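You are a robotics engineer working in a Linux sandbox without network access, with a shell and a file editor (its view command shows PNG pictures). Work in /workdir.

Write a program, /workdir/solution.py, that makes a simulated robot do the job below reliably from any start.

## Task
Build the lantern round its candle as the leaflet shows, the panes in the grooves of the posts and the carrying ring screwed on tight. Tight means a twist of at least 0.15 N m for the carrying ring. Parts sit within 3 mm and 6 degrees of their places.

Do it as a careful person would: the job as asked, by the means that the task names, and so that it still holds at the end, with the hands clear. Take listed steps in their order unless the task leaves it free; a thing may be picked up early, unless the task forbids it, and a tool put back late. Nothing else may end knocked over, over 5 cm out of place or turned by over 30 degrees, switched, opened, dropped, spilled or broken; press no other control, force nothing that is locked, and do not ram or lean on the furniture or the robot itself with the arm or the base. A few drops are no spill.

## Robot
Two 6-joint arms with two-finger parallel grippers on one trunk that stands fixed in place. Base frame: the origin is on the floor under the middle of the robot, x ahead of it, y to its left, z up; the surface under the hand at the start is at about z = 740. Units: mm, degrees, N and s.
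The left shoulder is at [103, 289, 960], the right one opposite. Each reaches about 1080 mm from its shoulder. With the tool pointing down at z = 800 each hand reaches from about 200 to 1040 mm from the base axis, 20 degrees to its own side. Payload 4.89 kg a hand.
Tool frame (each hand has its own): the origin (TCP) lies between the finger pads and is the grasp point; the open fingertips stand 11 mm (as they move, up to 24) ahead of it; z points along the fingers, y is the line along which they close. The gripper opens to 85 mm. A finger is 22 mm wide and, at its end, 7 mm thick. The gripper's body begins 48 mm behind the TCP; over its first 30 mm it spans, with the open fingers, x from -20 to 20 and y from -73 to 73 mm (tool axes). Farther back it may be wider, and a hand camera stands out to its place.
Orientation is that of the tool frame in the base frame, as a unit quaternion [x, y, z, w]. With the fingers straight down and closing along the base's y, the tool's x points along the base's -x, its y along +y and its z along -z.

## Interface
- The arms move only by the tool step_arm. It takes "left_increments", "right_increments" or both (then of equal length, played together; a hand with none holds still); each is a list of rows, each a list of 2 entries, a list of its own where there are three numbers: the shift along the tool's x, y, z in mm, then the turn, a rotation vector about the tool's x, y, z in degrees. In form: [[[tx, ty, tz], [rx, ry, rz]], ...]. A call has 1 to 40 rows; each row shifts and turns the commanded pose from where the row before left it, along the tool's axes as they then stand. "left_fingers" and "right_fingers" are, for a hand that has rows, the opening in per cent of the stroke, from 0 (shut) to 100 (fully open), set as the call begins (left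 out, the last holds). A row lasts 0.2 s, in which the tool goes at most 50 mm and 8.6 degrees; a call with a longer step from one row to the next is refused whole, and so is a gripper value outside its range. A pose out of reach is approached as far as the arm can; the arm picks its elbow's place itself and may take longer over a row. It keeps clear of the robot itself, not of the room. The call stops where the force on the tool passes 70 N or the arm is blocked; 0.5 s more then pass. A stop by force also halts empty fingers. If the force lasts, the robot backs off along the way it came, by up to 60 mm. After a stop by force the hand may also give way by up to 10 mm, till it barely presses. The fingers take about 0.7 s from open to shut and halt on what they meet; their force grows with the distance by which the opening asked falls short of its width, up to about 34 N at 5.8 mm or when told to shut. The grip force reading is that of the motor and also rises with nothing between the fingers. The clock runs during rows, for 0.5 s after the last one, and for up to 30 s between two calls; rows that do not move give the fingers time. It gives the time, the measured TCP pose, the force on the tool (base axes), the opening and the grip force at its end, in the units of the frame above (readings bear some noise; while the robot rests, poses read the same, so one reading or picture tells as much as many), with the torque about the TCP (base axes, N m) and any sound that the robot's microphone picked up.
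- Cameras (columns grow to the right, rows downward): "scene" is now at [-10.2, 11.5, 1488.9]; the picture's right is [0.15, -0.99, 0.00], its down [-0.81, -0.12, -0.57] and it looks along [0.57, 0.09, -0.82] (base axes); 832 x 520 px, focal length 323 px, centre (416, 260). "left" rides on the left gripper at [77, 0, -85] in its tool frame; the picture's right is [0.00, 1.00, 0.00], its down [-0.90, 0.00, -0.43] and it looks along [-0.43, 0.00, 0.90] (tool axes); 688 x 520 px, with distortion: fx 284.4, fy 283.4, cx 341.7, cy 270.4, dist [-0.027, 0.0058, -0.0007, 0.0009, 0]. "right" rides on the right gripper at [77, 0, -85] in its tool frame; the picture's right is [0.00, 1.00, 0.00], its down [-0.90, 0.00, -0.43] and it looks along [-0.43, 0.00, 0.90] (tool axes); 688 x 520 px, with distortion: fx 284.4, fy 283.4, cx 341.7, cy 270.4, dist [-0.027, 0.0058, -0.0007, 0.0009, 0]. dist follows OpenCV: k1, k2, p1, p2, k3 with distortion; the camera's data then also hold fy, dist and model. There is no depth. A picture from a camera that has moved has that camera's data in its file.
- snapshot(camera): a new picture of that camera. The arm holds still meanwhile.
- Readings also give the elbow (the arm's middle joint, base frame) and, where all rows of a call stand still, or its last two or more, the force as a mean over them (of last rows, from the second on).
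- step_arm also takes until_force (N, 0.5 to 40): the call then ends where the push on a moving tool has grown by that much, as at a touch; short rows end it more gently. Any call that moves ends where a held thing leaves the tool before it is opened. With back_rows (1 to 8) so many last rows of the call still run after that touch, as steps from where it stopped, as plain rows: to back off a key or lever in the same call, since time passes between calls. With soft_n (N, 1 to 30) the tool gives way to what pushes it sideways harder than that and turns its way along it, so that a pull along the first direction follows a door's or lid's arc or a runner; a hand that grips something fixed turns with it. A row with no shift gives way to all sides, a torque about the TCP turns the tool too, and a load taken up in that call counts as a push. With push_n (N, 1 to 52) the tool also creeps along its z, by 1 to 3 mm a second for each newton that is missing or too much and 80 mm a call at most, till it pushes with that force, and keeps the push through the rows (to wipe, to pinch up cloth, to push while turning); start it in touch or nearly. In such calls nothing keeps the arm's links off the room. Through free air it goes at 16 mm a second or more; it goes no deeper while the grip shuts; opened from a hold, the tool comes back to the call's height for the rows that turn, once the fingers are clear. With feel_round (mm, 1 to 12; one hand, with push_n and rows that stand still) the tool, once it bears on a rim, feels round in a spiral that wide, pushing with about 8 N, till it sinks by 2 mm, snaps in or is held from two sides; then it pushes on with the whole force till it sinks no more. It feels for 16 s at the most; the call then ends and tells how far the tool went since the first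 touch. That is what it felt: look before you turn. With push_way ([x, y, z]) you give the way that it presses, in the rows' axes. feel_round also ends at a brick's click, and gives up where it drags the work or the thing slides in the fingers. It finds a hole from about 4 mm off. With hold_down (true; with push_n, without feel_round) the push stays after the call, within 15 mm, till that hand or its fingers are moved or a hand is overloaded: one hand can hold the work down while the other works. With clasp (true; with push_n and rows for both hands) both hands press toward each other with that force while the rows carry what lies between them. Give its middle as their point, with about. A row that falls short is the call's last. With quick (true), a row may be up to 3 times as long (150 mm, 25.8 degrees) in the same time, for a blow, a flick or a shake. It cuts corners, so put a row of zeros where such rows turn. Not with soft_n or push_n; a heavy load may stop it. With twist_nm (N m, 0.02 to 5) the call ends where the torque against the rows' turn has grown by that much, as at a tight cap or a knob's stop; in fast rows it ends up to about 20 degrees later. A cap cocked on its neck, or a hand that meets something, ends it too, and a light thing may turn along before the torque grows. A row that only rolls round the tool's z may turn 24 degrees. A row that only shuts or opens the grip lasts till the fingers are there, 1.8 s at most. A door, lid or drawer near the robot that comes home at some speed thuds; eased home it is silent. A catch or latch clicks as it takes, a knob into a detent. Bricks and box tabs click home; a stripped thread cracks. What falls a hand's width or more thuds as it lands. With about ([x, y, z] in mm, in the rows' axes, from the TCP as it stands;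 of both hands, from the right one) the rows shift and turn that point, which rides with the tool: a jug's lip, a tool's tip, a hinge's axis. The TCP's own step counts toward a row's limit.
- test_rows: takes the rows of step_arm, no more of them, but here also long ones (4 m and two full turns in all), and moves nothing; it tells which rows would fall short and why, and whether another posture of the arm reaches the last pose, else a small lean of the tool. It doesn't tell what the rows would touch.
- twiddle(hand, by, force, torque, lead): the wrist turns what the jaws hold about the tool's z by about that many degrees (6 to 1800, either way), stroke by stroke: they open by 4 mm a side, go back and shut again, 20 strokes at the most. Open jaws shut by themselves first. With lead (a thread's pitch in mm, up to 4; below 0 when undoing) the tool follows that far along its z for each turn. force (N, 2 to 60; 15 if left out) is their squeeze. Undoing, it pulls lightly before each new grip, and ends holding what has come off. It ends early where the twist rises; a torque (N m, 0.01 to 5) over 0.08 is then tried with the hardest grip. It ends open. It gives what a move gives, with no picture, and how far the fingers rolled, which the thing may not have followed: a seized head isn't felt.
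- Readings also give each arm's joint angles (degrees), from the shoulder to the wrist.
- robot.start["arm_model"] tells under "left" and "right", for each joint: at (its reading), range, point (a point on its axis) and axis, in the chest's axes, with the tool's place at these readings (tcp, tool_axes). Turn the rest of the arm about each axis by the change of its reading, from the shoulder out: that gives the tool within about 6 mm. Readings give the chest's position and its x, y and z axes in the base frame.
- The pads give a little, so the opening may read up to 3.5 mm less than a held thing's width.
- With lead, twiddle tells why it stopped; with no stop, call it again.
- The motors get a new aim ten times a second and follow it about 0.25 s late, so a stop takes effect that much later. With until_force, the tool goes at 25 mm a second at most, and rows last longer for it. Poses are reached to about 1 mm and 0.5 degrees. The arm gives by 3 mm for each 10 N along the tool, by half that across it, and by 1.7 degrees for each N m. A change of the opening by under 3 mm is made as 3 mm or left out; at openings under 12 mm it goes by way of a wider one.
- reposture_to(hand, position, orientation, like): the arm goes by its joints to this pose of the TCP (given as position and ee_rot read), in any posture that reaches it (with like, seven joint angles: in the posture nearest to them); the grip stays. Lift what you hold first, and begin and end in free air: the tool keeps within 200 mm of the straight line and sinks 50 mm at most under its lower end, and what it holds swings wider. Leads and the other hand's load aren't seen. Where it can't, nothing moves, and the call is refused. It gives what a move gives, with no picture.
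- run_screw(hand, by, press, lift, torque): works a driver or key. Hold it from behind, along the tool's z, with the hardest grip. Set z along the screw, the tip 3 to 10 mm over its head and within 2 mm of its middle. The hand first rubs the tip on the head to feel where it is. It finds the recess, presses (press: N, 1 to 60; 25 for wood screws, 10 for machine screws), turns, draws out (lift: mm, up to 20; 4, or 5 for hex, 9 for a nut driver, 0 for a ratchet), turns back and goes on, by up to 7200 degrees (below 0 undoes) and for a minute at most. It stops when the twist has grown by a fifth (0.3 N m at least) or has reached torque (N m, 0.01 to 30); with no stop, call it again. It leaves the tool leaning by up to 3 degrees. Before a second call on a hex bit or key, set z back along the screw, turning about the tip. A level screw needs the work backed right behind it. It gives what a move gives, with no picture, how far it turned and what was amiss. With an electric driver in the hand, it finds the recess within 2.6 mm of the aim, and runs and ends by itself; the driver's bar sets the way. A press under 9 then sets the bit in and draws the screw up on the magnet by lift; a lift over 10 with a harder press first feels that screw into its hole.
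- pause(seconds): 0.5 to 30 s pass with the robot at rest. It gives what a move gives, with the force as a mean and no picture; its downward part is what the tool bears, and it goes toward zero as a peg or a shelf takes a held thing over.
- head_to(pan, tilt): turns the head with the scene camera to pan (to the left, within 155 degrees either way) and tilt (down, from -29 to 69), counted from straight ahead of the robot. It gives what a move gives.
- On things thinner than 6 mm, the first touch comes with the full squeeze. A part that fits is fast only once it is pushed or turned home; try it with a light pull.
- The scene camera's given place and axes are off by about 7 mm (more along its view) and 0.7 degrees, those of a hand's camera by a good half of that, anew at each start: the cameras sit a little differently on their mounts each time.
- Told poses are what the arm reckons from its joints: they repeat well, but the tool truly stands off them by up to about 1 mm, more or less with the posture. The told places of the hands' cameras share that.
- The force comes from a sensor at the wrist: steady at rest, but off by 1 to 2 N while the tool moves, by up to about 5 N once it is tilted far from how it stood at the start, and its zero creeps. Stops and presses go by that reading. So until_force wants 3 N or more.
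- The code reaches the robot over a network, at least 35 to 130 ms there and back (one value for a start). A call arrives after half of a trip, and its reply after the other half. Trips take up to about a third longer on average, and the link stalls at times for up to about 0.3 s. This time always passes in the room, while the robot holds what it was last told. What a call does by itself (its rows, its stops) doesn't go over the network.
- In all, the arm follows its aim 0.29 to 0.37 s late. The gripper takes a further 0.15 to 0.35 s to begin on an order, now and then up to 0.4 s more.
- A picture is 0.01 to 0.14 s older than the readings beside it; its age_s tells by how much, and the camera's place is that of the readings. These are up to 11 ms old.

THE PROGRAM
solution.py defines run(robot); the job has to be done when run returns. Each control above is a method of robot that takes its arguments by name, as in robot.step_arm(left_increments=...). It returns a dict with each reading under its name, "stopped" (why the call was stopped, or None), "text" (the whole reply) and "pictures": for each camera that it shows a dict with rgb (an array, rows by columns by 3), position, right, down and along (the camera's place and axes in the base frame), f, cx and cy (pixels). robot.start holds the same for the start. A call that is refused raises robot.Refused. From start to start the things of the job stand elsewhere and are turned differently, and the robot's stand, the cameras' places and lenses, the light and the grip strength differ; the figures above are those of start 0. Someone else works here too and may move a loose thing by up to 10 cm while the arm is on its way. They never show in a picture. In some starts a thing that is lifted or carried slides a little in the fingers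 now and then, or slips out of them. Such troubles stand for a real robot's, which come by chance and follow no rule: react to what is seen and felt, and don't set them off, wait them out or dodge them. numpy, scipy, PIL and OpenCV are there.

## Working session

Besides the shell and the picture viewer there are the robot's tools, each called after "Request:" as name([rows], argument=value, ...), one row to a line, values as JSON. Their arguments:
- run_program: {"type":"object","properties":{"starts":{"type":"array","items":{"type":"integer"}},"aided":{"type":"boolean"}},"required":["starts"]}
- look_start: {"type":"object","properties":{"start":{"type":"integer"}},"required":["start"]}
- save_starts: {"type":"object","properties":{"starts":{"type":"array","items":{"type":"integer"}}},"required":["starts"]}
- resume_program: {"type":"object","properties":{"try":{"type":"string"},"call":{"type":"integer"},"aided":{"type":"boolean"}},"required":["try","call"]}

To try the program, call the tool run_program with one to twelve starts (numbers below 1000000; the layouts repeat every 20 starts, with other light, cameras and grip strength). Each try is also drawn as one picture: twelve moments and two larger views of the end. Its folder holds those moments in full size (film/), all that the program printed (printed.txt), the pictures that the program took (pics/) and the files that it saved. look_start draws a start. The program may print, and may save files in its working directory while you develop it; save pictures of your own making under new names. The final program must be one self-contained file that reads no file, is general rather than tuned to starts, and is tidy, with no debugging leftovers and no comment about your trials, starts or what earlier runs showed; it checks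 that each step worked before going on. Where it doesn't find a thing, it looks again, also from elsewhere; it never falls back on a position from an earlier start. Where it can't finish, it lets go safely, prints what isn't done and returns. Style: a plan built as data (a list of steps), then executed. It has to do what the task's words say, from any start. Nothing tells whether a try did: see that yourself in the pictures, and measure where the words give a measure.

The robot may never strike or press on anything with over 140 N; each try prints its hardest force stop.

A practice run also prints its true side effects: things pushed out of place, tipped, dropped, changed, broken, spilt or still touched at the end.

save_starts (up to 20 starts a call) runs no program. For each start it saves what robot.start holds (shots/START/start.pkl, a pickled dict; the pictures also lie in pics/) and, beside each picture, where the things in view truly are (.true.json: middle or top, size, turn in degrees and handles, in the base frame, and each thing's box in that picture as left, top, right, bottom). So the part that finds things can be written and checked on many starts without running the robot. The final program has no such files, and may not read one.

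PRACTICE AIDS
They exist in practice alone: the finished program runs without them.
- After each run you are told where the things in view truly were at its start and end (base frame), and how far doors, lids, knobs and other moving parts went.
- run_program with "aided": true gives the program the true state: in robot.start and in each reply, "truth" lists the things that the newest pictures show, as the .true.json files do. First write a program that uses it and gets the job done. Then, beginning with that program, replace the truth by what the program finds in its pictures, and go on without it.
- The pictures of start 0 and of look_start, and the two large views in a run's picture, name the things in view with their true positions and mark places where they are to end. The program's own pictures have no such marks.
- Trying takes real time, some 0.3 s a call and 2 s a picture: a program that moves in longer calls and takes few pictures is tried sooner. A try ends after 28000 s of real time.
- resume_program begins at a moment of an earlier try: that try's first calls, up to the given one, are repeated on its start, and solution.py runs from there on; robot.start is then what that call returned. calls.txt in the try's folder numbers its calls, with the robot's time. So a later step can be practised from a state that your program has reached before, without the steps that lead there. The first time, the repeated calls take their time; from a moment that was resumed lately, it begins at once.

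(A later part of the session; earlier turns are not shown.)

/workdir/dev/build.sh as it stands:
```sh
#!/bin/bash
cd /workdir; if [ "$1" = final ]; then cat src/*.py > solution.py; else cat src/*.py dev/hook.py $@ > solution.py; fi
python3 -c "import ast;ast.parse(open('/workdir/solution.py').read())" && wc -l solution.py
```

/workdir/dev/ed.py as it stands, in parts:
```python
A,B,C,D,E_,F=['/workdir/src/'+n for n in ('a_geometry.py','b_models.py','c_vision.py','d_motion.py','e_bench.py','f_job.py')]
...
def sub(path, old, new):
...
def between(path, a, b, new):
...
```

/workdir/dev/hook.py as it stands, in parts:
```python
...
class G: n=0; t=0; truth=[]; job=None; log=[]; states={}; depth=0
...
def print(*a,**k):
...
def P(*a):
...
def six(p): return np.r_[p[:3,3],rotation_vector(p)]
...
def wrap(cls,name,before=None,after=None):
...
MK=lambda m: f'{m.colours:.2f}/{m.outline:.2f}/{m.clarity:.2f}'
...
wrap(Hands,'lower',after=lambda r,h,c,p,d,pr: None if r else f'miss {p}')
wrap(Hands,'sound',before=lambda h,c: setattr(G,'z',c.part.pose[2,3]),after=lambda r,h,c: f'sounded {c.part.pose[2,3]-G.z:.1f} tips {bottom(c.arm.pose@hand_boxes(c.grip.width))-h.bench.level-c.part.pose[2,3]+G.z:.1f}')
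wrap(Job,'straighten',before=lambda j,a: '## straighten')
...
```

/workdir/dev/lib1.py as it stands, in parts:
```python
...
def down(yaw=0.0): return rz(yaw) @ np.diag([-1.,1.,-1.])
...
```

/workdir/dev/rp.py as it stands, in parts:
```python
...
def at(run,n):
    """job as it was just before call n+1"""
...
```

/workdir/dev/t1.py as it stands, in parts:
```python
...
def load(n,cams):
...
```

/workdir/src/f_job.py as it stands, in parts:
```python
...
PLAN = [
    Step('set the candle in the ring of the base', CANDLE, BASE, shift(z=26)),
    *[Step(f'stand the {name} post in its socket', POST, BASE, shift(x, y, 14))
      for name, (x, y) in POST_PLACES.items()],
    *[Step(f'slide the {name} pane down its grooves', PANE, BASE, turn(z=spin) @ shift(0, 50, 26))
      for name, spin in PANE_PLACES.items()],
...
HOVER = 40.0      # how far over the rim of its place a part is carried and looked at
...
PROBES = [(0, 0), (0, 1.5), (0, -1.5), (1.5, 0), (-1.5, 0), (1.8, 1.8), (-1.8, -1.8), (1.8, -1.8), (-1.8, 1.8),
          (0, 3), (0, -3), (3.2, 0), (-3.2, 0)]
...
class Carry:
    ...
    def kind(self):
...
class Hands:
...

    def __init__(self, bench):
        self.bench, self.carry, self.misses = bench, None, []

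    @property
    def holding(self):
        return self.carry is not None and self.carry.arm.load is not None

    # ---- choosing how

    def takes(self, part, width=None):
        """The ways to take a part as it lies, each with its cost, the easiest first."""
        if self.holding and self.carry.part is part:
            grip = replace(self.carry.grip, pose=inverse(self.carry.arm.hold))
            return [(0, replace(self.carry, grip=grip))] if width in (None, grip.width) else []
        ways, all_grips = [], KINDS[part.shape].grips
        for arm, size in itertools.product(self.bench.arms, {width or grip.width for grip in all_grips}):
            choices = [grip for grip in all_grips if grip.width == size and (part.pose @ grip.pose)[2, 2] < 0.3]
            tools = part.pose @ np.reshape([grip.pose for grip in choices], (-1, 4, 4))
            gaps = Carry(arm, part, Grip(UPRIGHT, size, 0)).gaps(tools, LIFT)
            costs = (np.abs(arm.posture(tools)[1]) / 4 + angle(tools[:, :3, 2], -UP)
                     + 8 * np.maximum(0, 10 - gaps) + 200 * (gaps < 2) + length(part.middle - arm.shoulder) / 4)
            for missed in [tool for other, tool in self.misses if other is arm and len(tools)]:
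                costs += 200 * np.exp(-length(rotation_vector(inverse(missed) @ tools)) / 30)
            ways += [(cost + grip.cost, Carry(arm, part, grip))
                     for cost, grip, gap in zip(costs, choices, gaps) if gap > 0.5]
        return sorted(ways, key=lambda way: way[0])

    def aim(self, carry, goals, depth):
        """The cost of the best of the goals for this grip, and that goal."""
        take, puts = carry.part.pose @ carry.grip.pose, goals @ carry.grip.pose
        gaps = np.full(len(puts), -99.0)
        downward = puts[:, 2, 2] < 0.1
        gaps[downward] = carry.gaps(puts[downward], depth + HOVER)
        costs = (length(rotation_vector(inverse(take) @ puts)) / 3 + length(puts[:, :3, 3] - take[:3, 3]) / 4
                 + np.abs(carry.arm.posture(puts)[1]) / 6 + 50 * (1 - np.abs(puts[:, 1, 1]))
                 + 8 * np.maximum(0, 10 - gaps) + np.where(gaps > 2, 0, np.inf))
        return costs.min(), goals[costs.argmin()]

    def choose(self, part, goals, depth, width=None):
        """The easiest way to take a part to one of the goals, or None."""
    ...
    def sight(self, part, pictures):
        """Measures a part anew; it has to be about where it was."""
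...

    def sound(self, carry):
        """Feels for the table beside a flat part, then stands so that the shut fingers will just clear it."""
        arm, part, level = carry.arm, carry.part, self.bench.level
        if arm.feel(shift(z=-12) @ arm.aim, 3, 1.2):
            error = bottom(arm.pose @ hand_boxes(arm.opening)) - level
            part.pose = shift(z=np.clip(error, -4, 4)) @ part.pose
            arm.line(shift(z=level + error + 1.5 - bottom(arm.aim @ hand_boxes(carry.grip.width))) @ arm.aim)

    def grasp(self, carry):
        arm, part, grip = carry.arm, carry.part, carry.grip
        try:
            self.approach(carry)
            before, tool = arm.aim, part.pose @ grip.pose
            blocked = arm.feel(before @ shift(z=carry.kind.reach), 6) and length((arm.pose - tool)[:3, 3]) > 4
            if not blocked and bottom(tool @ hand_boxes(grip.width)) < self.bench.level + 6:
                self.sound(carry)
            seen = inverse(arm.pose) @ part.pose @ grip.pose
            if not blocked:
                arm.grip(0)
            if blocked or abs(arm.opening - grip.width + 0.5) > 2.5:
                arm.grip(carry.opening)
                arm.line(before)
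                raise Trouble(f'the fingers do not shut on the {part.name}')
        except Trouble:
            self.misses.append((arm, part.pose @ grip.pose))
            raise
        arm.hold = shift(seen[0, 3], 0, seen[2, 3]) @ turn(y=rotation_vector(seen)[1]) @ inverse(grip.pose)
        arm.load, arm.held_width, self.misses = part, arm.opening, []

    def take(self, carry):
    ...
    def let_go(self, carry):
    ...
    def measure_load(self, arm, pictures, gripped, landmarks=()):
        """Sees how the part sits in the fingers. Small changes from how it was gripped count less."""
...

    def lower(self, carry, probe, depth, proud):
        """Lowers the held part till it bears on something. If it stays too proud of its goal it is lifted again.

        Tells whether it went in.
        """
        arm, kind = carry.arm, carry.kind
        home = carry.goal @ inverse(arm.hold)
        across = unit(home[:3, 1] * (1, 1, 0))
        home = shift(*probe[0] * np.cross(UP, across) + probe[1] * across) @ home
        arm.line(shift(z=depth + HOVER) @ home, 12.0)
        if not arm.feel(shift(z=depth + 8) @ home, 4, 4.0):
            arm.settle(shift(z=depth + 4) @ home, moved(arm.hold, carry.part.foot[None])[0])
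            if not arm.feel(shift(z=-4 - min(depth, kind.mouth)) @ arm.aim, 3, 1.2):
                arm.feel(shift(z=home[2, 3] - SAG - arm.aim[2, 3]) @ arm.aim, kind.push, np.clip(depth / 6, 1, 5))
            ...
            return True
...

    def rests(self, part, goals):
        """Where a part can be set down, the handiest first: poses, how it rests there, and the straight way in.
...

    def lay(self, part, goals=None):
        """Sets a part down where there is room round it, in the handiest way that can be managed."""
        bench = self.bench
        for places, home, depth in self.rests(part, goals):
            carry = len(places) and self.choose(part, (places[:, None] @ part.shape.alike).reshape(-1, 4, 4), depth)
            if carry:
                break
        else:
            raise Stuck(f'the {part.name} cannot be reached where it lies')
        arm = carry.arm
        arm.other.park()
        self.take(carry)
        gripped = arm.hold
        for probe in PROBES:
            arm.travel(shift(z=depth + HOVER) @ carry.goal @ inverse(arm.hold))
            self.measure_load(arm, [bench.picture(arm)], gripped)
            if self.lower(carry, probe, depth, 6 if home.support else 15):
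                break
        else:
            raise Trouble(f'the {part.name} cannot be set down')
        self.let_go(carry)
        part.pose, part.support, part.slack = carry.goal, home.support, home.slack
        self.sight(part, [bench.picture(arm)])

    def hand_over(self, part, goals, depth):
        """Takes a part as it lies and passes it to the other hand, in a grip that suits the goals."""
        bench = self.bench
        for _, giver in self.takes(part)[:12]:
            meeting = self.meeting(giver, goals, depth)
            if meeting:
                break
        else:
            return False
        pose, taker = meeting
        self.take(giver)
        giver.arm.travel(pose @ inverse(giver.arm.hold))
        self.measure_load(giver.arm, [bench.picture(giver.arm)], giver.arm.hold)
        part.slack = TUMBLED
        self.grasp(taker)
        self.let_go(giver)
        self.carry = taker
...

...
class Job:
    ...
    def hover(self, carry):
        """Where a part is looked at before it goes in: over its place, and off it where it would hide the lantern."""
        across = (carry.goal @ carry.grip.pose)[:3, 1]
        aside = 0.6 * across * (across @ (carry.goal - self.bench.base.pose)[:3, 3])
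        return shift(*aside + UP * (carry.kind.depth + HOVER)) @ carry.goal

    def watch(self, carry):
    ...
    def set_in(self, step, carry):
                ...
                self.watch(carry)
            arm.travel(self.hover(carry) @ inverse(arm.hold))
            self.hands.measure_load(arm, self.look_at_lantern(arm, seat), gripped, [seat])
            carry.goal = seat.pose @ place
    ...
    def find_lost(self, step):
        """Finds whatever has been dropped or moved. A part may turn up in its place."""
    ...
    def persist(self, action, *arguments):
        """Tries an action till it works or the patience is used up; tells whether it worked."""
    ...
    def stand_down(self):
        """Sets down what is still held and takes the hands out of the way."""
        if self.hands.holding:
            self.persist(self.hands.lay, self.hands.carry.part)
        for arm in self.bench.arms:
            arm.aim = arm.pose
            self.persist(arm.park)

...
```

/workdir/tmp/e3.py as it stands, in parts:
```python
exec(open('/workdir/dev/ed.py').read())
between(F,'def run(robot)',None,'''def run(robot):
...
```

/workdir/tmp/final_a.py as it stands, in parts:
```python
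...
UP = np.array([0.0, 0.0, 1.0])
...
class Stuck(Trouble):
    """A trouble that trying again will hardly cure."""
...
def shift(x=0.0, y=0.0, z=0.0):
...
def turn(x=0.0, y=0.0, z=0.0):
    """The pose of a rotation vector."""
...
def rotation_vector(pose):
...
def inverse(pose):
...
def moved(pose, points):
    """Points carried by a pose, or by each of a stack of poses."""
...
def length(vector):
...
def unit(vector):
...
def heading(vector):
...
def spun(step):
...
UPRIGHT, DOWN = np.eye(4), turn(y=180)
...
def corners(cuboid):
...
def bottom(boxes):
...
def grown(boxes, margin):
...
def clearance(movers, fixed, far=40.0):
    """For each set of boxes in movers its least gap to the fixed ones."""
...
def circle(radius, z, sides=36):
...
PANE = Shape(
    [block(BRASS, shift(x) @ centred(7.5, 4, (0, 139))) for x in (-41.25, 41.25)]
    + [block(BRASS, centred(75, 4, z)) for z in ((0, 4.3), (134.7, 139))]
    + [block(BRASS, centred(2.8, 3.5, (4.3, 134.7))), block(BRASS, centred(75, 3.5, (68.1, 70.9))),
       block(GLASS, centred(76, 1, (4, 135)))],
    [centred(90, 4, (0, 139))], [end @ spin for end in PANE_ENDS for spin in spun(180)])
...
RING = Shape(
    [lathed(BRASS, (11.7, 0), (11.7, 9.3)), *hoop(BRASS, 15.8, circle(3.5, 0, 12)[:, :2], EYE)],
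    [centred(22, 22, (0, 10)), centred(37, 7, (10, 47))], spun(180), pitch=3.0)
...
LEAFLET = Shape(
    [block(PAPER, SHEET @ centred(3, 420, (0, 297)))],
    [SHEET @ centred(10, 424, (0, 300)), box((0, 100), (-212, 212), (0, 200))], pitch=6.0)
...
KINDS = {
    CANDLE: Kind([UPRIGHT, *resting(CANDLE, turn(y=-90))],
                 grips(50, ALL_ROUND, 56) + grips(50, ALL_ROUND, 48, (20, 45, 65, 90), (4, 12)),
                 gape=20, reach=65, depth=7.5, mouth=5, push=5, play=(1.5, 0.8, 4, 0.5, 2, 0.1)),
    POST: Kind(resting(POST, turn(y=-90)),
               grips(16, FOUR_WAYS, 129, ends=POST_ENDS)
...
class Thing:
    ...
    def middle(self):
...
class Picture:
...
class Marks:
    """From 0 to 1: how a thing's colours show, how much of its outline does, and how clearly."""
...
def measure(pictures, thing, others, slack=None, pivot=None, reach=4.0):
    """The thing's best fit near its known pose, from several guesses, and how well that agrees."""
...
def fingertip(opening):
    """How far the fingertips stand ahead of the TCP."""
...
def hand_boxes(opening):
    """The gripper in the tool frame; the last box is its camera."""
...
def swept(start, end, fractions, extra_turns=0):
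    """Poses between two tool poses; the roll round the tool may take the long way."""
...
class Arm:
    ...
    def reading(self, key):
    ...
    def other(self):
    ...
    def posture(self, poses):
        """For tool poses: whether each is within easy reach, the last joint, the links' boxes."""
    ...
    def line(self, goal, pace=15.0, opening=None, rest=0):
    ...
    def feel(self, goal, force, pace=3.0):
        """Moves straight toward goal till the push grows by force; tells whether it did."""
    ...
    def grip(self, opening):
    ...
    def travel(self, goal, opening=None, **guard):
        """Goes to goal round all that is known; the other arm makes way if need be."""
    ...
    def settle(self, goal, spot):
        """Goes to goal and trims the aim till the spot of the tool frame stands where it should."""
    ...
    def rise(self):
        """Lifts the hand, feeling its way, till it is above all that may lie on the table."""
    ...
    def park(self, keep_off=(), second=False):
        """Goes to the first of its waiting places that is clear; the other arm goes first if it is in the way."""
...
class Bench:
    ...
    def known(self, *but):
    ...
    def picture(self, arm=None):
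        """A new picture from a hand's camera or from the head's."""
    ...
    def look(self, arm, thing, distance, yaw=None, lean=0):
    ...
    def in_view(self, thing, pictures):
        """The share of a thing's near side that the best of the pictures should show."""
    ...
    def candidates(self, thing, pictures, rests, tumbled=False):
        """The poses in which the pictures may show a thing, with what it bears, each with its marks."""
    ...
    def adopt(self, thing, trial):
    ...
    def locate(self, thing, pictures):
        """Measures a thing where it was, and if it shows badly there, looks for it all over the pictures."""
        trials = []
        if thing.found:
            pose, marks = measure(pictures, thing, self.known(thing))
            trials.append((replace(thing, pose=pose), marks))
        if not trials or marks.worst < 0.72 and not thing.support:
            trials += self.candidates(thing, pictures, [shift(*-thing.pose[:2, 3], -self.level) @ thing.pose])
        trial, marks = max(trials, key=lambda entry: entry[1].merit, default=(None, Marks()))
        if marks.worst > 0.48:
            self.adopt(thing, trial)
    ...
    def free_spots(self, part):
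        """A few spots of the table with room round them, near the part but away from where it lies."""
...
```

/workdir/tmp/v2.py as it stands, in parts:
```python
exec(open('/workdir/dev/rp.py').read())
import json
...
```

```bash
cd /workdir; cp -r src tmp/src_v5; cat dev/ed.py; sed -n 140,270p src/a_geometry.py; grep -h "survey" runs/038*/dev.txt | cut -c1-200
```

```text
A,B,C,D,E_,F=['/workdir/src/'+n for n in ('a_geometry.py','b_models.py','c_vision.py','d_motion.py','e_bench.py','f_job.py')]
H='/workdir/dev/hook.py'
def sub(path, old, new):
    s=open(path).read(); assert s.count(old)==1,(path,old[:60],s.count(old)); open(path,'w').write(s.replace(old,new))
def between(path, a, b, new):
    s=open(path).read(); i=s.index(a); j=s.index(b,i) if b else len(s); open(path,'w').write(s[:i]+new+s[j:])

def separations(movers, fixed, far=40.0):
    """The gap, up to far, between each moving box and each fixed one; below 0 where they meet."""
    a, b = np.reshape(movers, (-1, 4, 4)), np.reshape(fixed, (-1, 4, 4))
    spans = np.abs(a[:, None, :3, :3]).sum(-1) + np.abs(b[None, :, :3, :3]).sum(-1)
    apart = a[:, None, :3, 3] - b[None, :, :3, 3]
    i, j = np.nonzero((np.abs(apart) - spans).max(-1) < far)
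    edges = np.concatenate([a[i, :3, :3], b[j, :3, :3]], 2)
    faces = unit(edges.transpose(0, 2, 1))
    crossed = np.cross(faces[:, :3, None], faces[:, None, 3:]).reshape(-1, 9, 3)
    crossed = np.where(length(crossed)[..., None] > 1e-3, unit(crossed), faces[:, :1])
    axes = np.concatenate([faces, crossed], 1)
    gaps = np.full((len(a), len(b)), float(far))
    gaps[i, j] = (np.abs(axes @ apart[i, j, :, None])[..., 0] - np.abs(axes @ edges).sum(-1)).max(1)
    return np.minimum(gaps, far).reshape(*np.shape(movers)[:-2], len(b))


def clearance(movers, fixed, far=40.0):
    """For each set of boxes in movers its least gap to the fixed ones."""
    return separations(movers, fixed, far).min((-2, -1))


def behind(boxes, eye, points):
    """Which points lie behind or inside one of the boxes, seen from eye."""
    hidden = np.zeros(len(points), bool)
    for back in inverse(np.reshape(boxes, (-1, 4, 4))):
        start = moved(back, eye[None])
        step = moved(back, points) - start + 1e-9
        one, other = (-1 - start) / step, (1 - start) / step
        enters, leaves = np.minimum(one, other).max(1), np.maximum(one, other).min(1)
        hidden |= np.maximum(enters, 0) < np.minimum(leaves, 1)
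    return hidden


# ---------------------------------------------------------------- shapes, for seeing

GREEN, IRON, BRASS, WOOD, WAX, PAPER, HOLE, GLASS = range(8)


class Solid:
    """A convex piece of one colour."""

    def __init__(self, colour, points):
        self.colour, self.points = colour, np.asarray(points, float)
        self.hull = ConvexHull(self.points)
        self.planes = np.unique(self.hull.equations.round(5), axis=0)

    def holds(self, points):
        return (points @ self.planes[:, :3].T + self.planes[:, 3] < 0).all(-1)

    def hides(self, eye, points):
        """Which points lie behind or inside this piece, seen from eye."""
        near = self.planes[:, :3] @ eye + self.planes[:, 3] + 0.2
        far = points @ self.planes[:, :3].T + self.planes[:, 3] + 0.2
        cut = near / np.where(near == far, 1e-9, near - far)
        enters = np.where(near > 0, np.where(far > 0, 2, cut), 0).max(1)
        leaves = np.where((near <= 0) & (far > 0), cut, 1).min(1)
        return enters < leaves

    def edges(self):
        """The two ends and the two face normals of each edge."""
        normals = self.hull.equations[:, :3]
        for i, neighbours in enumerate(self.hull.neighbors):
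            for k, j in enumerate(neighbours):
                if j > i and normals[i] @ normals[j] < 0.9999:
                    yield *self.points[np.delete(self.hull.simplices[i], k)], normals[i], normals[j]

    def skin(self, per_mm2):
        """Points strewn over the surface, and their normals."""
        triangles = self.points[self.hull.simplices]
        areas = length(np.cross(triangles[:, 1] - triangles[:, 0], triangles[:, 2] - triangles[:, 0]))
        which = RANDOM.choice(len(areas), int(self.hull.area * per_mm2) + 1, p=areas / areas.sum())
        mix = RANDOM.dirichlet([1, 1, 1], len(which))
        return (mix[:, None] @ triangles[which])[:, 0], self.hull.equations[which, :3]


def circle(radius, z, sides=36):
    a = np.radians(np.arange(sides) * 360 / sides)
    return np.c_[radius * np.cos(a), radius * np.sin(a), np.full(sides, z)]


def rectangle(x, y, z):
    return np.array([[x, y, 2 * z], [-x, y, 2 * z], [-x, -y, 2 * z], [x, -y, 2 * z]]) / 2


def block(colour, cuboid):
    return Solid(colour, corners(cuboid))


def lathed(colour, *profile):
    """A round piece from (radius, height) pairs."""
    return Solid(colour, np.vstack([circle(radius, z) for radius, z in profile]))


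def hoop(colour, radius, section, pose=np.eye(4), pieces=24):
    """A ring round the pose's z axis; section lists (outward, upward) points of its wall."""
    wall = np.array([(radius + out, 0, up) for out, up in section], float)
    cuts = [moved(pose @ turn(z=k * 360 / pieces), wall) for k in range(pieces + 1)]
    return [Solid(colour, np.vstack(pair)) for pair in itertools.pairwise(cuts)]


class Shape:
    """Solids, boxes that wrap them, the turns that leave it alike, and the outlines of holes in its top."""

    def __init__(self, solids, boxes, alike=(UPRIGHT,), holes=(), pitch=2.0):
        self.solids, self.boxes, self.alike = solids, np.array(boxes), np.array(alike)
        self.points = np.vstack([solid.points for solid in solids])
        self.middle = (self.points.min(0) + self.points.max(0)) / 2
        self.radius = length(self.points - self.middle).max()
        solids = [solid for solid in solids if solid.colour != GLASS]
        lines = [(*edge, solid.colour) for solid in solids for edge in solid.edges()]
        lines += [(a, b, UP, UP, HOLE) for hole in holes for a, b in zip(hole, np.roll(hole, 1, 0))]
        samples = []
        for a, b, one, other, colour in lines:
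            count = max(1, round(length(b - a) / pitch))
            samples += [(a + (b - a) * (k + 0.5) / count, unit(b - a), one, other, [colour] * 3)
                        for k in range(count)]
        at, along, one, other, colour = np.array(samples).transpose(1, 0, 2)
        flush = self.holds(at + 0.3 * unit(one - other)) \
            | self.holds(at - 0.3 * unit(one - other))
        real = (colour[:, 0] == HOLE) | self.holds(at + 0.3 * (one + other)) | ~flush
        self.edge = at[real], along[real], one[real], other[real], colour[real, 0].astype(int)
        density = 900 / sum(solid.hull.area for solid in solids)
        skins = [(*solid.skin(density), solid.colour) for solid in solids]
        at, normal = (np.vstack([skin[k] for skin in skins]) for k in (0, 1))
        colour = np.concatenate([[skin[2]] * len(skin[0]) for skin in skins])
        bare = RANDOM.permutation(np.flatnonzero(~self.holds(at + 0.3 * normal)))
        self.skin = at[bare], normal[bare], colour[bare]

    def holds(self, points):
        return np.any([solid.holds(points) for solid in self.solids if solid.colour != GLASS], 0)
[ 33    72] survey head [-2.   2.8 -5.6  0.3 -0.1  0.7] table [ 270.3 -580.1  716.7] [977.5 776.3 741.7] leaflet [ 763.7 -151.8  744.     1.1    2.5   -4.1]
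[ 33    72] survey head [ 3.6 -3.2  2.7 -0.  -0.1  0.1] table [ 270.6 -727.5  716.1] [978.3 628.9 741.1] leaflet [ 814.3 -261.9  739.9    0.9    2.   -10.6]
[ 33    72] survey head [-1.5 -5.   0.9  0.2  0.2 -0. ] table [ 267.8 -682.2  716.1] [976.5 676.6 741.1] leaflet [ 798.  -206.3  741.5    0.8    1.9  -11.6]
```

```bash
cd /workdir; cat > tmp/e.py <<'E'
exec(open('/workdir/dev/ed.py').read())
sub(E_,'''        trials = []
        if thing.found:
            pose, marks = measure(pictures, thing, self.known(thing))
            trials.append((replace(thing, pose=pose), marks))
        if not trials or marks.worst < 0.72 and not thing.support:
            trials += self.candidates(thing, pictures, [shift(*-thing.pose[:2, 3], -self.level) @ thing.pose])
        trial, marks = max(trials, key=lambda entry: entry[1].merit, default=(None, Marks()))
''','''        pose, there = measure(pictures, thing, self.known(thing)) if thing.found else (None, Marks())
        trials = [(replace(thing, pose=pose), there)]
        if not thing.found or there.worst < 0.72 and not thing.support:
            found = self.candidates(thing, pictures, [shift(*-thing.pose[:2, 3], -self.level) @ thing.pose])
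            trials += [(trial, marks) for trial, marks in found if marks.outline > there.outline]
        trial, marks = max(trials, key=lambda entry: entry[1].merit)
''')
sub(F,'''    # ---- choosing how

''','''    # ---- choosing how

    def missed(self, arm, tools):
        """For each tool pose, how many tries have failed at or near it since the last good grasp."""
        apart = [inverse(tool) @ tools for other, tool in self.misses if other is arm and len(tools)]
        return sum(np.exp(-length(rotation_vector(way)) / 30 - length(way[:, :3, 3]) / 200) for way in apart)

''')
sub(F,'''                     + 8 * np.maximum(0, 10 - gaps) + 200 * (gaps < 2) + length(part.middle - arm.shoulder) / 4)
            for missed in [tool for other, tool in self.misses if other is arm and len(tools)]:
                costs += 200 * np.exp(-length(rotation_vector(inverse(missed) @ tools)) / 30)
''','''                     + 8 * np.maximum(0, 10 - gaps) + 200 * (gaps < 2) + length(part.middle - arm.shoulder) / 4
                     + 200 * self.missed(arm, tools))
''')
sub(F,'''        gaps = np.full(len(puts), -99.0)
        downward = puts[:, 2, 2] < 0.1
        gaps[downward] = carry.gaps(puts[downward], depth + HOVER)
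''','''        gaps, missed = np.full(len(puts), -99.0), self.missed(carry.arm, puts)
        likely = (puts[:, 2, 2] < 0.1) & (missed < 1.5)
        gaps[likely] = carry.gaps(puts[likely], depth + HOVER)
''')
sub(F,'''                 + 8 * np.maximum(0, 10 - gaps) + np.where(gaps > 2, 0, np.inf))''',
'''                 + 8 * np.maximum(0, 10 - gaps) + np.where(gaps > 2, 0, np.inf) + 200 * missed)''')
sub(F,'''    def lower(self, carry, probe, depth, proud):''','''    def bring(self, carry, pose):
        """Carries the held part to a pose on the way to its goal."""
        try:
            carry.arm.travel(pose @ inverse(carry.arm.hold))
        except Trouble:
            self.misses.append((carry.arm, carry.goal @ carry.grip.pose))
            raise

    def lower(self, carry, probe, depth, proud):''')
between(F,'    def lay(self, part, goals=None):','    def hand_over(','''    def lay(self, part, goals=None):
        """Sets a part down where there is room round it, in the handiest way that can be managed."""
        for places, home, depth in self.rests(part, goals):
            carry = len(places) and self.choose(part, (places[:, None] @ part.shape.alike).reshape(-1, 4, 4), depth)
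            if carry and self.put_down(carry, home, depth):
                return
        if self.holding:
            raise Stuck(f'the {part.name} cannot be set down')
        self.shove(part)

    def put_down(self, carry, home, depth):
        """Takes a part to its goal on the table or in a holder; tells whether it went down."""
        bench, arm, part, holder = self.bench, carry.arm, carry.part, home.support
        arm.other.park()
        self.take(carry)
        gripped, slot = arm.hold, inverse(holder.pose) @ carry.goal if holder else None
        for probe in PROBES[:5]:
            self.bring(carry, shift(z=depth + HOVER) @ carry.goal)
            pictures = [bench.picture(arm)]
            if holder and bench.in_view(holder, pictures) > 0.2:
                self.sight(holder, pictures)
                carry.goal = holder.pose @ slot
            self.measure_load(arm, pictures, gripped)
            if self.lower(carry, probe, depth, 6 if holder else 15):
                self.let_go(carry)
                part.pose, part.support, part.slack = carry.goal, holder, home.slack
                self.sight(part, [bench.picture(arm)])
                return True
        return False

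    def give_up(self):
        """Lowers the held part where it is till it bears on something, and lets it go."""
        carry = self.carry
        carry.arm.feel(shift(z=self.bench.level - bottom(carry.part.boxes) - 5) @ carry.arm.aim, 4, 4.0)
        self.let_go(carry)

    # ---- freeing and passing on

    def lanes(self, part):
        """The straight ways along the table that bring a part into the open, as shifts."""
        bench, boxes = self.bench, part.boxes
        others = np.vstack([grown(each.boxes, 12 if each.shape is LEAFLET else 0) for each in bench.known(part)])
        for way in circle(1, 0, 36):
            shifts = np.array([shift(*way * far) for far in range(0, 170, 10)])
            gaps = clearance(shifts[:, None] @ boxes, others, 60)
            on_table = np.abs(moved(inverse(bench.table) @ shifts, part.middle[None])[:, 0, :2]).max(1) < 0.85
            free = np.cumprod((gaps > min(gaps[0], 8) - 1) & on_table)
            best = np.argmax(free * gaps)
            if best >= 3 and gaps[best] > 25:
                yield shifts[best], gaps[best]

    def shove(self, part):
        """Pushes a part that no grip can reach into the open, with the flat of a shut finger."""
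        bench, ways, finger = self.bench, [], corners(hand_boxes(0)[0])
        for (lane, room), arm in itertools.product(self.lanes(part), bench.arms):
            way = unit(lane[:3, 3])
            rear = ((moved(part.pose, part.shape.points) - part.middle) @ way).min()
            spot = (part.middle + way * (rear - 15)) * (1, 1, 0) + UP * (bench.level + 2)
            for flip, lean in itertools.product((-90, 90), (0, -20, 20, -35, 35, -50, 50)):
                tool = turn(z=heading(way) + flip) @ DOWN @ turn(y=lean)
                tip = moved(tool, np.array([[-11 * np.sign(tool[2, 0].round(2)), 0, finger[:, 2].max()]]))[0]
                tool = shift(*spot - tip) @ tool
                path = np.array([tool @ shift(z=-40), *swept(tool, lane @ tool, np.linspace(0, 1, 6))])
                gap = arm.room(path, 0, ignore=[part, arm.other]).min()
                cost = abs(lean) + abs(arm.posture(tool)[1]) / 4 + length(lane[:3, 3]) / 3 - 3 * room
                ways += [(cost + 200 * self.missed(arm, tool[None]), arm, tool, lane)] * (gap > 2.5)
        if not ways or bottom(part.boxes) > bench.level + 5:
            raise Stuck(f'the {part.name} cannot be reached where it lies')
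        _, arm, tool, lane = min(ways, key=lambda way: way[0])
        self.misses.append((arm, tool))
        arm.travel(tool @ shift(z=-40), 0)
        self.sight(part, [bench.picture(arm)])
        if not arm.feel(tool, 5):
            self.sound(arm, part, 0)
            begin = arm.aim
            arm.feel(lane @ arm.aim, 6, 5.0)
            gone = arm.aim[:3, 3] - begin[:3, 3]
            part.pose = shift(*gone - 8 * unit(gone)) @ part.pose
            arm.line(shift(*-8 * unit(gone)) @ arm.aim)
        arm.line(arm.aim @ shift(z=-40))
        part.found = False

''')
sub(F,'''    def sound(self, carry):
        """Feels for the table beside a flat part, then stands so that the shut fingers will just clear it."""
        arm, part, level = carry.arm, carry.part, self.bench.level
''','''    def sound(self, arm, part, width):
        """Feels for the table beside a flat part, then stands so that fingers shut to width will just clear it."""
        level = self.bench.level
''')
sub(F,"bottom(arm.aim @ hand_boxes(carry.grip.width))) @ arm.aim)","bottom(arm.aim @ hand_boxes(width))) @ arm.aim)")
sub(F,"                self.sound(carry)","                self.sound(arm, part, grip.width)")
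sub(F,'''        aside = 0.6 * across * (across @ (carry.goal - self.bench.base.pose)[:3, 3])
        return shift(*aside + UP * (carry.kind.depth + HOVER)) @ carry.goal
''','''        aside = across * (across @ (carry.goal - self.bench.base.pose)[:3, 3])
        hovers = np.array([shift(*share * aside + UP * (carry.kind.depth + HOVER)) for share in (0.6, 0.3, 0)])
        room = carry.arm.room(hovers @ carry.goal @ carry.grip.pose, carry.grip.width,
                              ignore=[carry.part, carry.arm.other])
        return hovers[np.minimum(room, 12).argmax()] @ carry.goal
''')
sub(F,"            arm.travel(self.hover(carry) @ inverse(arm.hold))\n","            self.hands.bring(carry, self.hover(carry))\n")
sub(F,'''        if self.hands.holding:
            self.persist(self.hands.lay, self.hands.carry.part)
''','''        if self.hands.holding:
            self.persist(self.hands.lay, self.hands.carry.part)
        if self.hands.holding:
            self.persist(self.hands.give_up)
''')
sub(H,'''wrap(Hands,'sound',before=lambda h,c: setattr(G,'z',c.part.pose[2,3]),after=lambda r,h,c: f'sounded {c.part.pose[2,3]-G.z:.1f} tips {bottom(c.arm.pose@hand_boxes(c.grip.width))-h.bench.level-c.part.pose[2,3]+G.z:.1f}')''',
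'''wrap(Hands,'sound',before=lambda h,a,t,w: setattr(G,'z',t.pose[2,3]),after=lambda r,h,a,t,w: f'sounded {t.pose[2,3]-G.z:.1f} tips {bottom(a.pose@hand_boxes(w))-h.bench.level-t.pose[2,3]+G.z:.1f}')
wrap(Hands,'shove',before=lambda h,t: f'## shove {t.name} {t.middle}',after=lambda r,h,t: f'## shoved to {t.middle}')''')
E
python3 tmp/e.py
```

```text
(no output)
```

```bash
cd /workdir; cat > tmp/e.py <<'E'
exec(open('/workdir/dev/ed.py').read())
between(F,'    def shove(self, part):','    def hand_over(','''    def pushes(self, part):
        """The ways to push a part along a lane with the flat of a shut finger: cost, arm, first tool pose, lane."""
        bench = self.bench
        for (lane, room), arm in itertools.product(self.lanes(part), bench.arms):
            way = unit(lane[:3, 3])
            rear = ((corners(part.boxes) - part.middle) @ way).min()
            spot = (part.middle + way * (rear - 14)) * (1, 1, 0) + UP * (bench.level + 2)
            for flip, lean in itertools.product((-90, 90), (0, -20, 20, -35, 35, -50, 50)):
                tool = (shift(*spot) @ turn(z=heading(way) + flip) @ DOWN @ turn(y=lean)
                        @ shift(-11 * np.sign(lean), 0, -fingertip(0)))
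                path = np.array([tool @ shift(z=-40), *swept(tool, lane @ tool, np.linspace(0, 1, 6))])
                if min(*arm.room(path[:2], 0, ignore=[arm.other]), *arm.room(path, 0, ignore=[part, arm.other])) > 2.5:
                    cost = abs(lean) + abs(arm.posture(tool)[1]) / 4 + length(lane[:3, 3]) / 3 - 3 * room
                    yield cost + 200 * self.missed(arm, tool[None]), arm, tool, lane

    def shove(self, part):
        """Pushes a part that no grip can reach into the open."""
        ways = list(self.pushes(part)) if bottom(part.boxes) < self.bench.level + 5 else []
        if not ways:
            raise Stuck(f'the {part.name} cannot be reached where it lies')
        _, arm, tool, lane = min(ways, key=lambda way: way[0])
        self.misses.append((arm, tool))
        arm.travel(tool @ shift(z=-40), 0)
        if not arm.feel(tool, 5):
            self.sound(arm, part, 0)
            begin = arm.aim
            arm.feel(lane @ begin, 6, 5.0)
            arm.line(shift(*-7 * unit(lane[:3, 3])) @ arm.aim)
            part.pose = shift(*(arm.aim - begin)[:3, 3]) @ part.pose
        arm.line(arm.aim @ shift(z=-40))
        self.sight(part, [self.bench.look(arm, part, 250)])

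''')
sub(F,'''            self.misses.append((carry.arm, carry.goal @ carry.grip.pose))
            raise
''','''            self.misses += [(carry.arm, carry.goal @ carry.grip.pose)] * self.holding
            raise
''')
E
python3 tmp/e.py; cat > tmp/v3.py <<'E'
exec(open('/workdir/dev/rp.py').read())
import json,time
j=at('038_start100',285); b=j.bench; L,R=b.arms
def P037(n,arm):
    f=glob.glob(f'runs/037_start100/pics/{n:03d}_*.png')[0]; d=json.load(open(f[:-3]+'json')); d['rgb']=cv2.imread(f)[...,::-1].copy()
    return Picture(d,arm.camera,np.zeros((0,4,4)),b.bare_table)
part=next(t for t in b.things if t.shape is RING); part.found=False
c=sorted(b.candidates(part,[P037(350,L),P037(352,L)],KINDS[RING].rests),key=lambda e:-e[1].merit)
print([(MK(m),t.middle) for t,m in c[:3]]); b.adopt(part,c[0][0]); print(six(part.pose), b.base.middle)
print(len(j.hands.takes(part)))
t0=time.time(); ways=sorted(j.hands.pushes(part),key=lambda w:w[0]); print(len(ways),time.time()-t0)
for c,a,tool,lane in ways[:5]:
    print(c,a.name,tool[:3,3],np.round(tool[:3,2],2).tolist(),lane[:3,3],'tip',bottom(tool@hand_boxes(0))-b.level, len(j.hands.takes(replace(part,pose=lane@part.pose))))
E
python3 tmp/v3.py
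```

```text
[('0.97/0.73/0.44', array([539.2,   6.6, 749.9])), ('0.76/0.47/0.25', array([533.5,  24.2, 749.9])), ('0.68/0.36/0.17', array([526.7,  12.7, 765.8]))]
[516.   10.4 755.1 -73.   86.1 -69. ] [490.6  99.3 759.6]
0
0 3.7974562644958496
```

```bash
cd /workdir; cat >> tmp/v3.py <<'E'
print([(l[:2,3].round().tolist(),round(r)) for l,r in j.hands.lanes(part)])
for way in (np.array([1.,0,0]),np.array([-1.,0,0])):
  rear = ((corners(part.boxes) - part.middle) @ way).min()
  spot = (part.middle + way * (rear - 14)) * (1, 1, 0) + UP * (b.level + 2)
  for flip, lean in itertools.product((-90, 90), (0, -20, 20, -35, 35, -50, 50)):
    tool = (shift(*spot) @ turn(z=heading(way) + flip) @ DOWN @ turn(y=lean) @ shift(-11 * np.sign(lean), 0, -fingertip(0)))
    print(way[0],flip,lean,round(bottom(tool@hand_boxes(0)[:1])-b.level,1),why(L,tool,0),'|',why(R,tool,0))
E
python3 tmp/v3.py
```

```text
[('0.97/0.73/0.44', array([539.2,   6.6, 749.9])), ('0.76/0.47/0.25', array([533.5,  24.2, 749.9])), ('0.68/0.36/0.17', array([526.7,  12.7, 765.8]))]
[516.   10.4 755.1 -73.   86.1 -69. ] [490.6  99.3 759.6]
0
0 4.4693663120269775
[([-158.0, -28.0], 42), ([-141.0, -51.0], 60), ([-95.0, -55.0], 60), ([-69.0, -58.0], 60), ([-51.0, -61.0], 60), ([-35.0, -61.0], 60), ([-21.0, -56.0], 60), ([-10.0, -59.0], 60), ([-0.0, -60.0], 60), ([10.0, -59.0], 60), ([21.0, -56.0], 60), ([30.0, -52.0], 58), ([39.0, -46.0], 51), ([46.0, -39.0], 44), ([52.0, -30.0], 36), ([56.0, -21.0], 32)]
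1.0 -90 0 2.0 easy True roll 59 gap -48.9 box 3 other6 | easy True roll 122 gap -28.3 box 5 roof
1.0 -90 -20 -5.5 easy True roll 68 gap -73.5 box 5 roof | easy True roll 131 gap -73.5 box 5 roof
1.0 -90 20 -5.5 easy True roll 50 gap -89.5 box 2 other15 | easy True roll 114 gap -12.7 box 15 pane
1.0 -90 -35 -10.6 easy True roll 72 gap -81.2 box 5 roof | easy True roll 138 gap -81.2 box 5 roof
1.0 -90 35 -10.6 easy True roll 42 gap -98.1 box 2 other15 | easy True roll 109 gap -9.1 box 6 table
1.0 -90 -50 -14.9 easy True roll 77 gap -54.8 box 13 candle | easy True roll 148 gap -66.8 box 3 vent hood
1.0 -90 50 -14.9 easy True roll 33 gap -74.9 box 2 other15 | easy True roll 106 gap -13.4 box 9 table
1.0 90 0 2.0 easy True roll -121 gap -48.9 box 3 other6 | easy True roll -58 gap -28.3 box 5 roof
1.0 90 -20 -5.5 easy True roll -130 gap -89.5 box 2 other15 | easy True roll -66 gap -4.0 box 6 table
1.0 90 20 -5.5 easy True roll -112 gap -73.5 box 5 roof | easy True roll -49 gap -73.5 box 5 roof
1.0 90 -35 -10.6 easy True roll -138 gap -98.1 box 2 other15 | easy True roll -71 gap -9.1 box 6 table
1.0 90 35 -10.6 easy True roll -108 gap -81.2 box 5 roof | easy True roll -42 gap -81.2 box 5 roof
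1.0 90 -50 -14.9 easy True roll -147 gap -74.9 box 2 other15 | easy True roll -74 gap -22.8 box 15 table
1.0 90 50 -14.9 easy True roll -103 gap -54.8 box 13 candle | easy True roll -32 gap -66.8 box 3 vent hood
-1.0 -90 0 2.0 easy True roll -117 gap -58.4 box 4 other9 | easy True roll -62 gap -14.0 box 5 roof
-1.0 -90 -20 -5.5 easy True roll -126 gap -92.1 box 2 other12 | easy True roll -69 gap -4.0 box 6 table
-1.0 -90 20 -5.5 easy True roll -109 gap -42.9 box 4 vent hood | easy True roll -53 gap -44.9 box 5 roof
-1.0 -90 -35 -10.6 easy True roll -134 gap -95.5 box 2 other12 | easy True roll -73 gap -9.1 box 6 table
-1.0 -90 35 -10.6 easy True roll -105 gap -43.0 box 4 roof | easy True roll -46 gap -45.7 box 5 roof
-1.0 -90 -50 -14.9 easy True roll -143 gap -91.2 box 2 other15 | easy True roll -76 gap -22.8 box 15 table
-1.0 -90 50 -14.9 easy True roll -101 gap -26.4 box 5 post | easy True roll -36 gap -36.8 box 5 post
-1.0 90 0 2.0 easy True roll 63 gap -58.4 box 4 other9 | easy True roll 118 gap -14.0 box 5 roof
-1.0 90 -20 -5.5 easy True roll 71 gap -42.9 box 4 vent hood | easy True roll 127 gap -44.9 box 5 roof
-1.0 90 20 -5.5 easy True roll 54 gap -92.1 box 2 other12 | easy True roll 111 gap -4.0 box 6 table
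-1.0 90 -35 -10.6 easy True roll 75 gap -43.0 box 4 roof | easy True roll 134 gap -45.7 box 5 roof
-1.0 90 35 -10.6 easy True roll 46 gap -95.5 box 2 other12 | easy True roll 107 gap -9.1 box 6 table
-1.0 90 -50 -14.9 easy True roll 79 gap -26.4 box 5 post | easy True roll 144 gap -36.8 box 5 post
-1.0 90 50 -14.9 easy True roll 37 gap -91.2 box 2 other15 | easy True roll 104 gap -13.4 box 9 table
```

```bash
cd /workdir; sed -i 's/@ shift(-11 \* np.sign(lean), 0, -fingertip(0)))/@ shift(11 * np.sign(lean), 0, -fingertip(0)))/; s/for far in range(0, 170, 10)/for far in range(0, 230, 10)/' src/f_job.py; sed -i '/^for way in (np/,$d' tmp/v3.py; python3 tmp/v3.py
```

```text
[('0.97/0.73/0.44', array([539.2,   6.6, 749.9])), ('0.76/0.47/0.25', array([533.5,  24.2, 749.9])), ('0.68/0.36/0.17', array([526.7,  12.7, 765.8]))]
[516.   10.4 755.1 -73.   86.1 -69. ] [490.6  99.3 759.6]
0
12 5.139007329940796
-74.04299278660241 left [583.6  10.9 767.4] [-0.26, 0.72, -0.64] [-141.   -51.3    0. ] tip 2.0 60
-73.12424661490547 right [579.    8.8 769.7] [0.0, 0.34, -0.94] [-210.    0.    0.] tip 2.0 36
-71.38179577507745 right [581.4  17.  769.4] [-0.2, 0.54, -0.82] [-141.   -51.3    0. ] tip 2.0 60
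-70.54773246041556 right [580.1  16.  769.7] [-0.06, 0.34, -0.94] [-206.8  -36.5    0. ] tip 2.0 54
-60.76234027247689 right [583.6  10.9 767.4] [-0.26, 0.72, -0.64] [-141.   -51.3    0. ] tip 2.0 60
[([-210.0, 0.0], 60), ([-207.0, -36.0], 60), ([-141.0, -51.0], 60), ([-95.0, -55.0], 60), ([-69.0, -58.0], 60), ([-51.0, -61.0], 60), ([-35.0, -61.0], 60), ([-21.0, -56.0], 60), ([-10.0, -59.0], 60), ([-0.0, -60.0], 60), ([10.0, -59.0], 60), ([21.0, -56.0], 60), ([30.0, -52.0], 58), ([39.0, -46.0], 51), ([46.0, -39.0], 44), ([52.0, -30.0], 36), ([56.0, -21.0], 32)]
```

```bash
cd /workdir; cat > tmp/x.py <<'E'
def dev_run(robot):
    G.loud=1
    job=Job(robot); b=job.bench; h=job.hands
    job.persist(b.survey)
    part=[t for t in b.things if t.shape is PANE][0]
    spots=(b.free_spots(part)[:,None]@spun(30)).reshape(-1,4,4)
    goals=spots@shift(0,-70,25)@turn(x=-35)
    carry=h.choose(part,(goals[:,None]@PANE.alike).reshape(-1,4,4),8,)
    carry.arm.other.park(); h.take(carry); arm=carry.arm
    h.bring(carry,carry.goal)
    arm.load=None; arm.grip(40); part.found=False
    arm.rise(); job.find_lost(PLAN[0])
    P('flat?',part.pose[2,1],part.middle)
    for name,spot,width in (('bar',(0,55),2.8),('side',(41.25,55),7.5)):
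        side=np.sign(part.pose[2,1])
        tools=np.array([part.pose@shift(spot[0],side*0.5,spot[1])@turn(x=side*90)@turn(z=s)@shift(z=-fingertip(width)) for s in (90,270)])
        tool=tools[np.abs(arm.posture(tools)[1]).argmin()]
        arm.travel(tool@shift(z=-70),width+14)
        h.sight(part,[b.picture(arm)])
        tools=np.array([part.pose@shift(spot[0],side*0.5,spot[1])@turn(x=side*90)@turn(z=s)@shift(z=-fingertip(width)) for s in (90,270)])
        tool=tools[np.abs(arm.posture(tools)[1]).argmin()]
        arm.settle(tool@shift(z=-10),np.array([0,0,20.]))
        arm.feel(tool@shift(z=6),3,1.0)
        P(name,'touch at',(inverse(tool)@arm.pose)[:3,3],'tip',bottom(arm.pose@hand_boxes(arm.opening))-b.level)
        arm.grip(0); P('opening',arm.opening,arm.reading('wrist_force')); b.picture(arm)
        low=arm.aim
        arm.line(shift(z=60)@low,5.0,rest=3); P('lifted',arm.opening,arm.reading('wrist_force'),arm.reading('moment')); b.picture(arm); b.picture()
        if arm.opening>1.2:
            up=arm.aim
            arm.line(shift(z=90)@up@turn(x=40),10.); P('tilted',arm.opening); b.picture(arm)
            arm.line(shift(z=90)@up@turn(y=40),10.); P('tilted',arm.opening); b.picture(arm)
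            arm.line(up,10.)
        arm.line(shift(z=2)@low,5.0); arm.grip(width+14); arm.line(shift(z=70)@low)
E
dev/build.sh tmp/x.py
```

```text
2204 solution.py
```

Request:
run_program(starts=[3], aided=true)

```text
start 3: the program ran to its end; ended at 112 s after 42 calls; force stops 0; side effects: lantern pane3 is still touched; picture: runs/039_start3/film.png
truly, at the start (base frame, mm): battery candle middle [703.0, -157.0, 784.0], turned -94.0 degrees; corner post middle [457.0, 228.0, 838.0], turned -77.0 degrees; corner post middle [468.0, 182.0, 838.0], turned -77.0 degrees; corner post middle [479.0, 135.0, 838.0], turned -77.0 degrees; corner post middle [490.0, 88.0, 838.0], turned -77.0 degrees; framed pane middle [628.0, 234.0, 818.0], turned -8.0 degrees; framed pane middle [623.0, 196.0, 818.0], turned -8.0 degrees; framed pane middle [616.0, 147.0, 818.0], turned -8.0 degrees; framed pane middle [611.0, 109.0, 818.0], turned -8.0 degrees; lantern roof middle [564.0, -493.0, 778.0], turned 30.0 degrees; vent hood middle [421.0, -127.0, 745.0], turned 133.0 degrees; carrying ring middle [456.0, -302.0, 748.0], turned 54.0 degrees; pane holder middle [620.0, 172.0, 752.0], turned -98.0 degrees; post holder middle [473.0, 158.0, 754.0], turned -77.0 degrees; lantern base middle [590.0, -100.0, 757.0], turned -90.0 degrees; leaflet middle [897.0, -408.0, 873.0], turned -99.0 degrees
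truly, at the end (base frame, mm): battery candle middle [703.0, -157.0, 784.0], turned -94.0 degrees; corner post middle [457.0, 228.0, 838.0], turned -77.0 degrees; corner post middle [468.0, 182.0, 838.0], turned -77.0 degrees; corner post middle [479.0, 135.0, 838.0], turned -77.0 degrees; corner post middle [490.0, 88.0, 838.0], turned -77.0 degrees; framed pane middle [628.0, 234.0, 818.0], turned -8.0 degrees; framed pane middle [623.0, 196.0, 818.0], turned -8.0 degrees; framed pane middle [616.0, 147.0, 818.0], turned -8.0 degrees; framed pane middle [611.0, 113.0, 893.0], turned -7.0 degrees; lantern roof middle [564.0, -493.0, 778.0], turned 30.0 degrees; vent hood middle [421.0, -127.0, 745.0], turned 133.0 degrees; carrying ring middle [456.0, -302.0, 748.0], turned 54.0 degrees; pane holder middle [620.0, 172.0, 752.0], turned -98.0 degrees; post holder middle [473.0, 158.0, 754.0], turned -77.0 degrees; lantern base middle [590.0, -100.0, 757.0], turned -90.0 degrees
[ 18    43] cal left [-1.4 -0.3  3.1 -0.2  0.4  0.2] base [590.8 -99.8 739.2   0.1   0.1  -0.1]
[ 33    76] cal right [-0.8  1.1 -1.6 -0.1 -0.4  0.5] base [589.8 -99.3 741.9   0.1   0.   -0.1]
[ 33    76]  cand pane holder 1p tumbled=False 0.61/0.64/0.38 [621. 175. 814.] 1.00 | 0.61/0.60/0.35 [621. 174. 814.] 1.00
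[ 33    76] locate pane holder True 1p [620.8 172.  752.6] z.z=1.00 true [620.0, 172.0, 752.0] tilt 0 d=[0.8 0.  0.6]
[ 33    76] survey head [-1.8 -6.   3.5 -0.2  0.3  0.3] table [ 365.8 -778.7  715.6] [1077.2  578.5  740.6] leaflet [ 900.9 -409.   740.4   -0.4    0.8   -9.7]
[ 34    94] take left pane cost 0 tool tilt 0
[ 36    98] sight 0.68/0.83/0.48 [612.  109.8 818. ] tilt 2.4 true [611.0, 109.0, 818.0] tilt 3 d=[1.  0.8 0. ]
[ 38   102] sight 0.80/0.86/0.56 [612.4 109.7 818. ] tilt 2.5 true [611.0, 109.0, 818.0] tilt 3 d=[1.4 0.7 0. ]
[ 41   109] held 4.0 F 35.6 [0.7 0.  1.  0.  0.1 0. ]
[ 42   112] !! travel: Trouble the left arm finds no clear way
Traceback (most recent call last):
  File "solution.py", line 1074, in travel
    path = self.route(goal, opening)
  File "solution.py", line 1069, in route
    raise Trouble(f'the {self.name} arm finds no clear way')
<run_path>.Trouble: the left arm finds no clear way

During handling of the above exception, another exception occurred:

Traceback (most recent call last):
  File "solution.py", line 2156, in run
    try: (globals().get('dev_run') or _run)(Rec(robot))
         ~~~~~~~~~~~~~~~~~~~~~~~~~~~~~~~~~~^^^^^^^^^^^^
  File "solution.py", line 2181, in dev_run
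    h.bring(carry,carry.goal)
    ~~~~~~~^^^^^^^^^^^^^^^^^^
  File "solution.py", line 1655, in bring
    carry.arm.travel(pose @ inverse(carry.arm.hold))
    ~~~~~~~~~~~~~~~~^^^^^^^^^^^^^^^^^^^^^^^^^^^^^^^^
  File "solution.py", line 2087, in g
    try: r=f(*a,**k)
           ~^^^^^^^^
  File "solution.py", line 1077, in travel
    path = self.route(goal, opening)
  File "solution.py", line 1069, in route
    raise Trouble(f'the {self.name} arm finds no clear way')
<run_path>.Trouble: the left arm finds no clear way
[ 42   112] end; placed 0 real 161 cpu 36
```

```bash
cd /workdir; sed -i 's/    h.bring(carry,carry.goal)/    h.bring(carry,shift(z=30)@carry.goal); arm.line(shift(z=-40)@arm.aim)/' tmp/x.py; dev/build.sh tmp/x.py
```

```text
2204 solution.py
```

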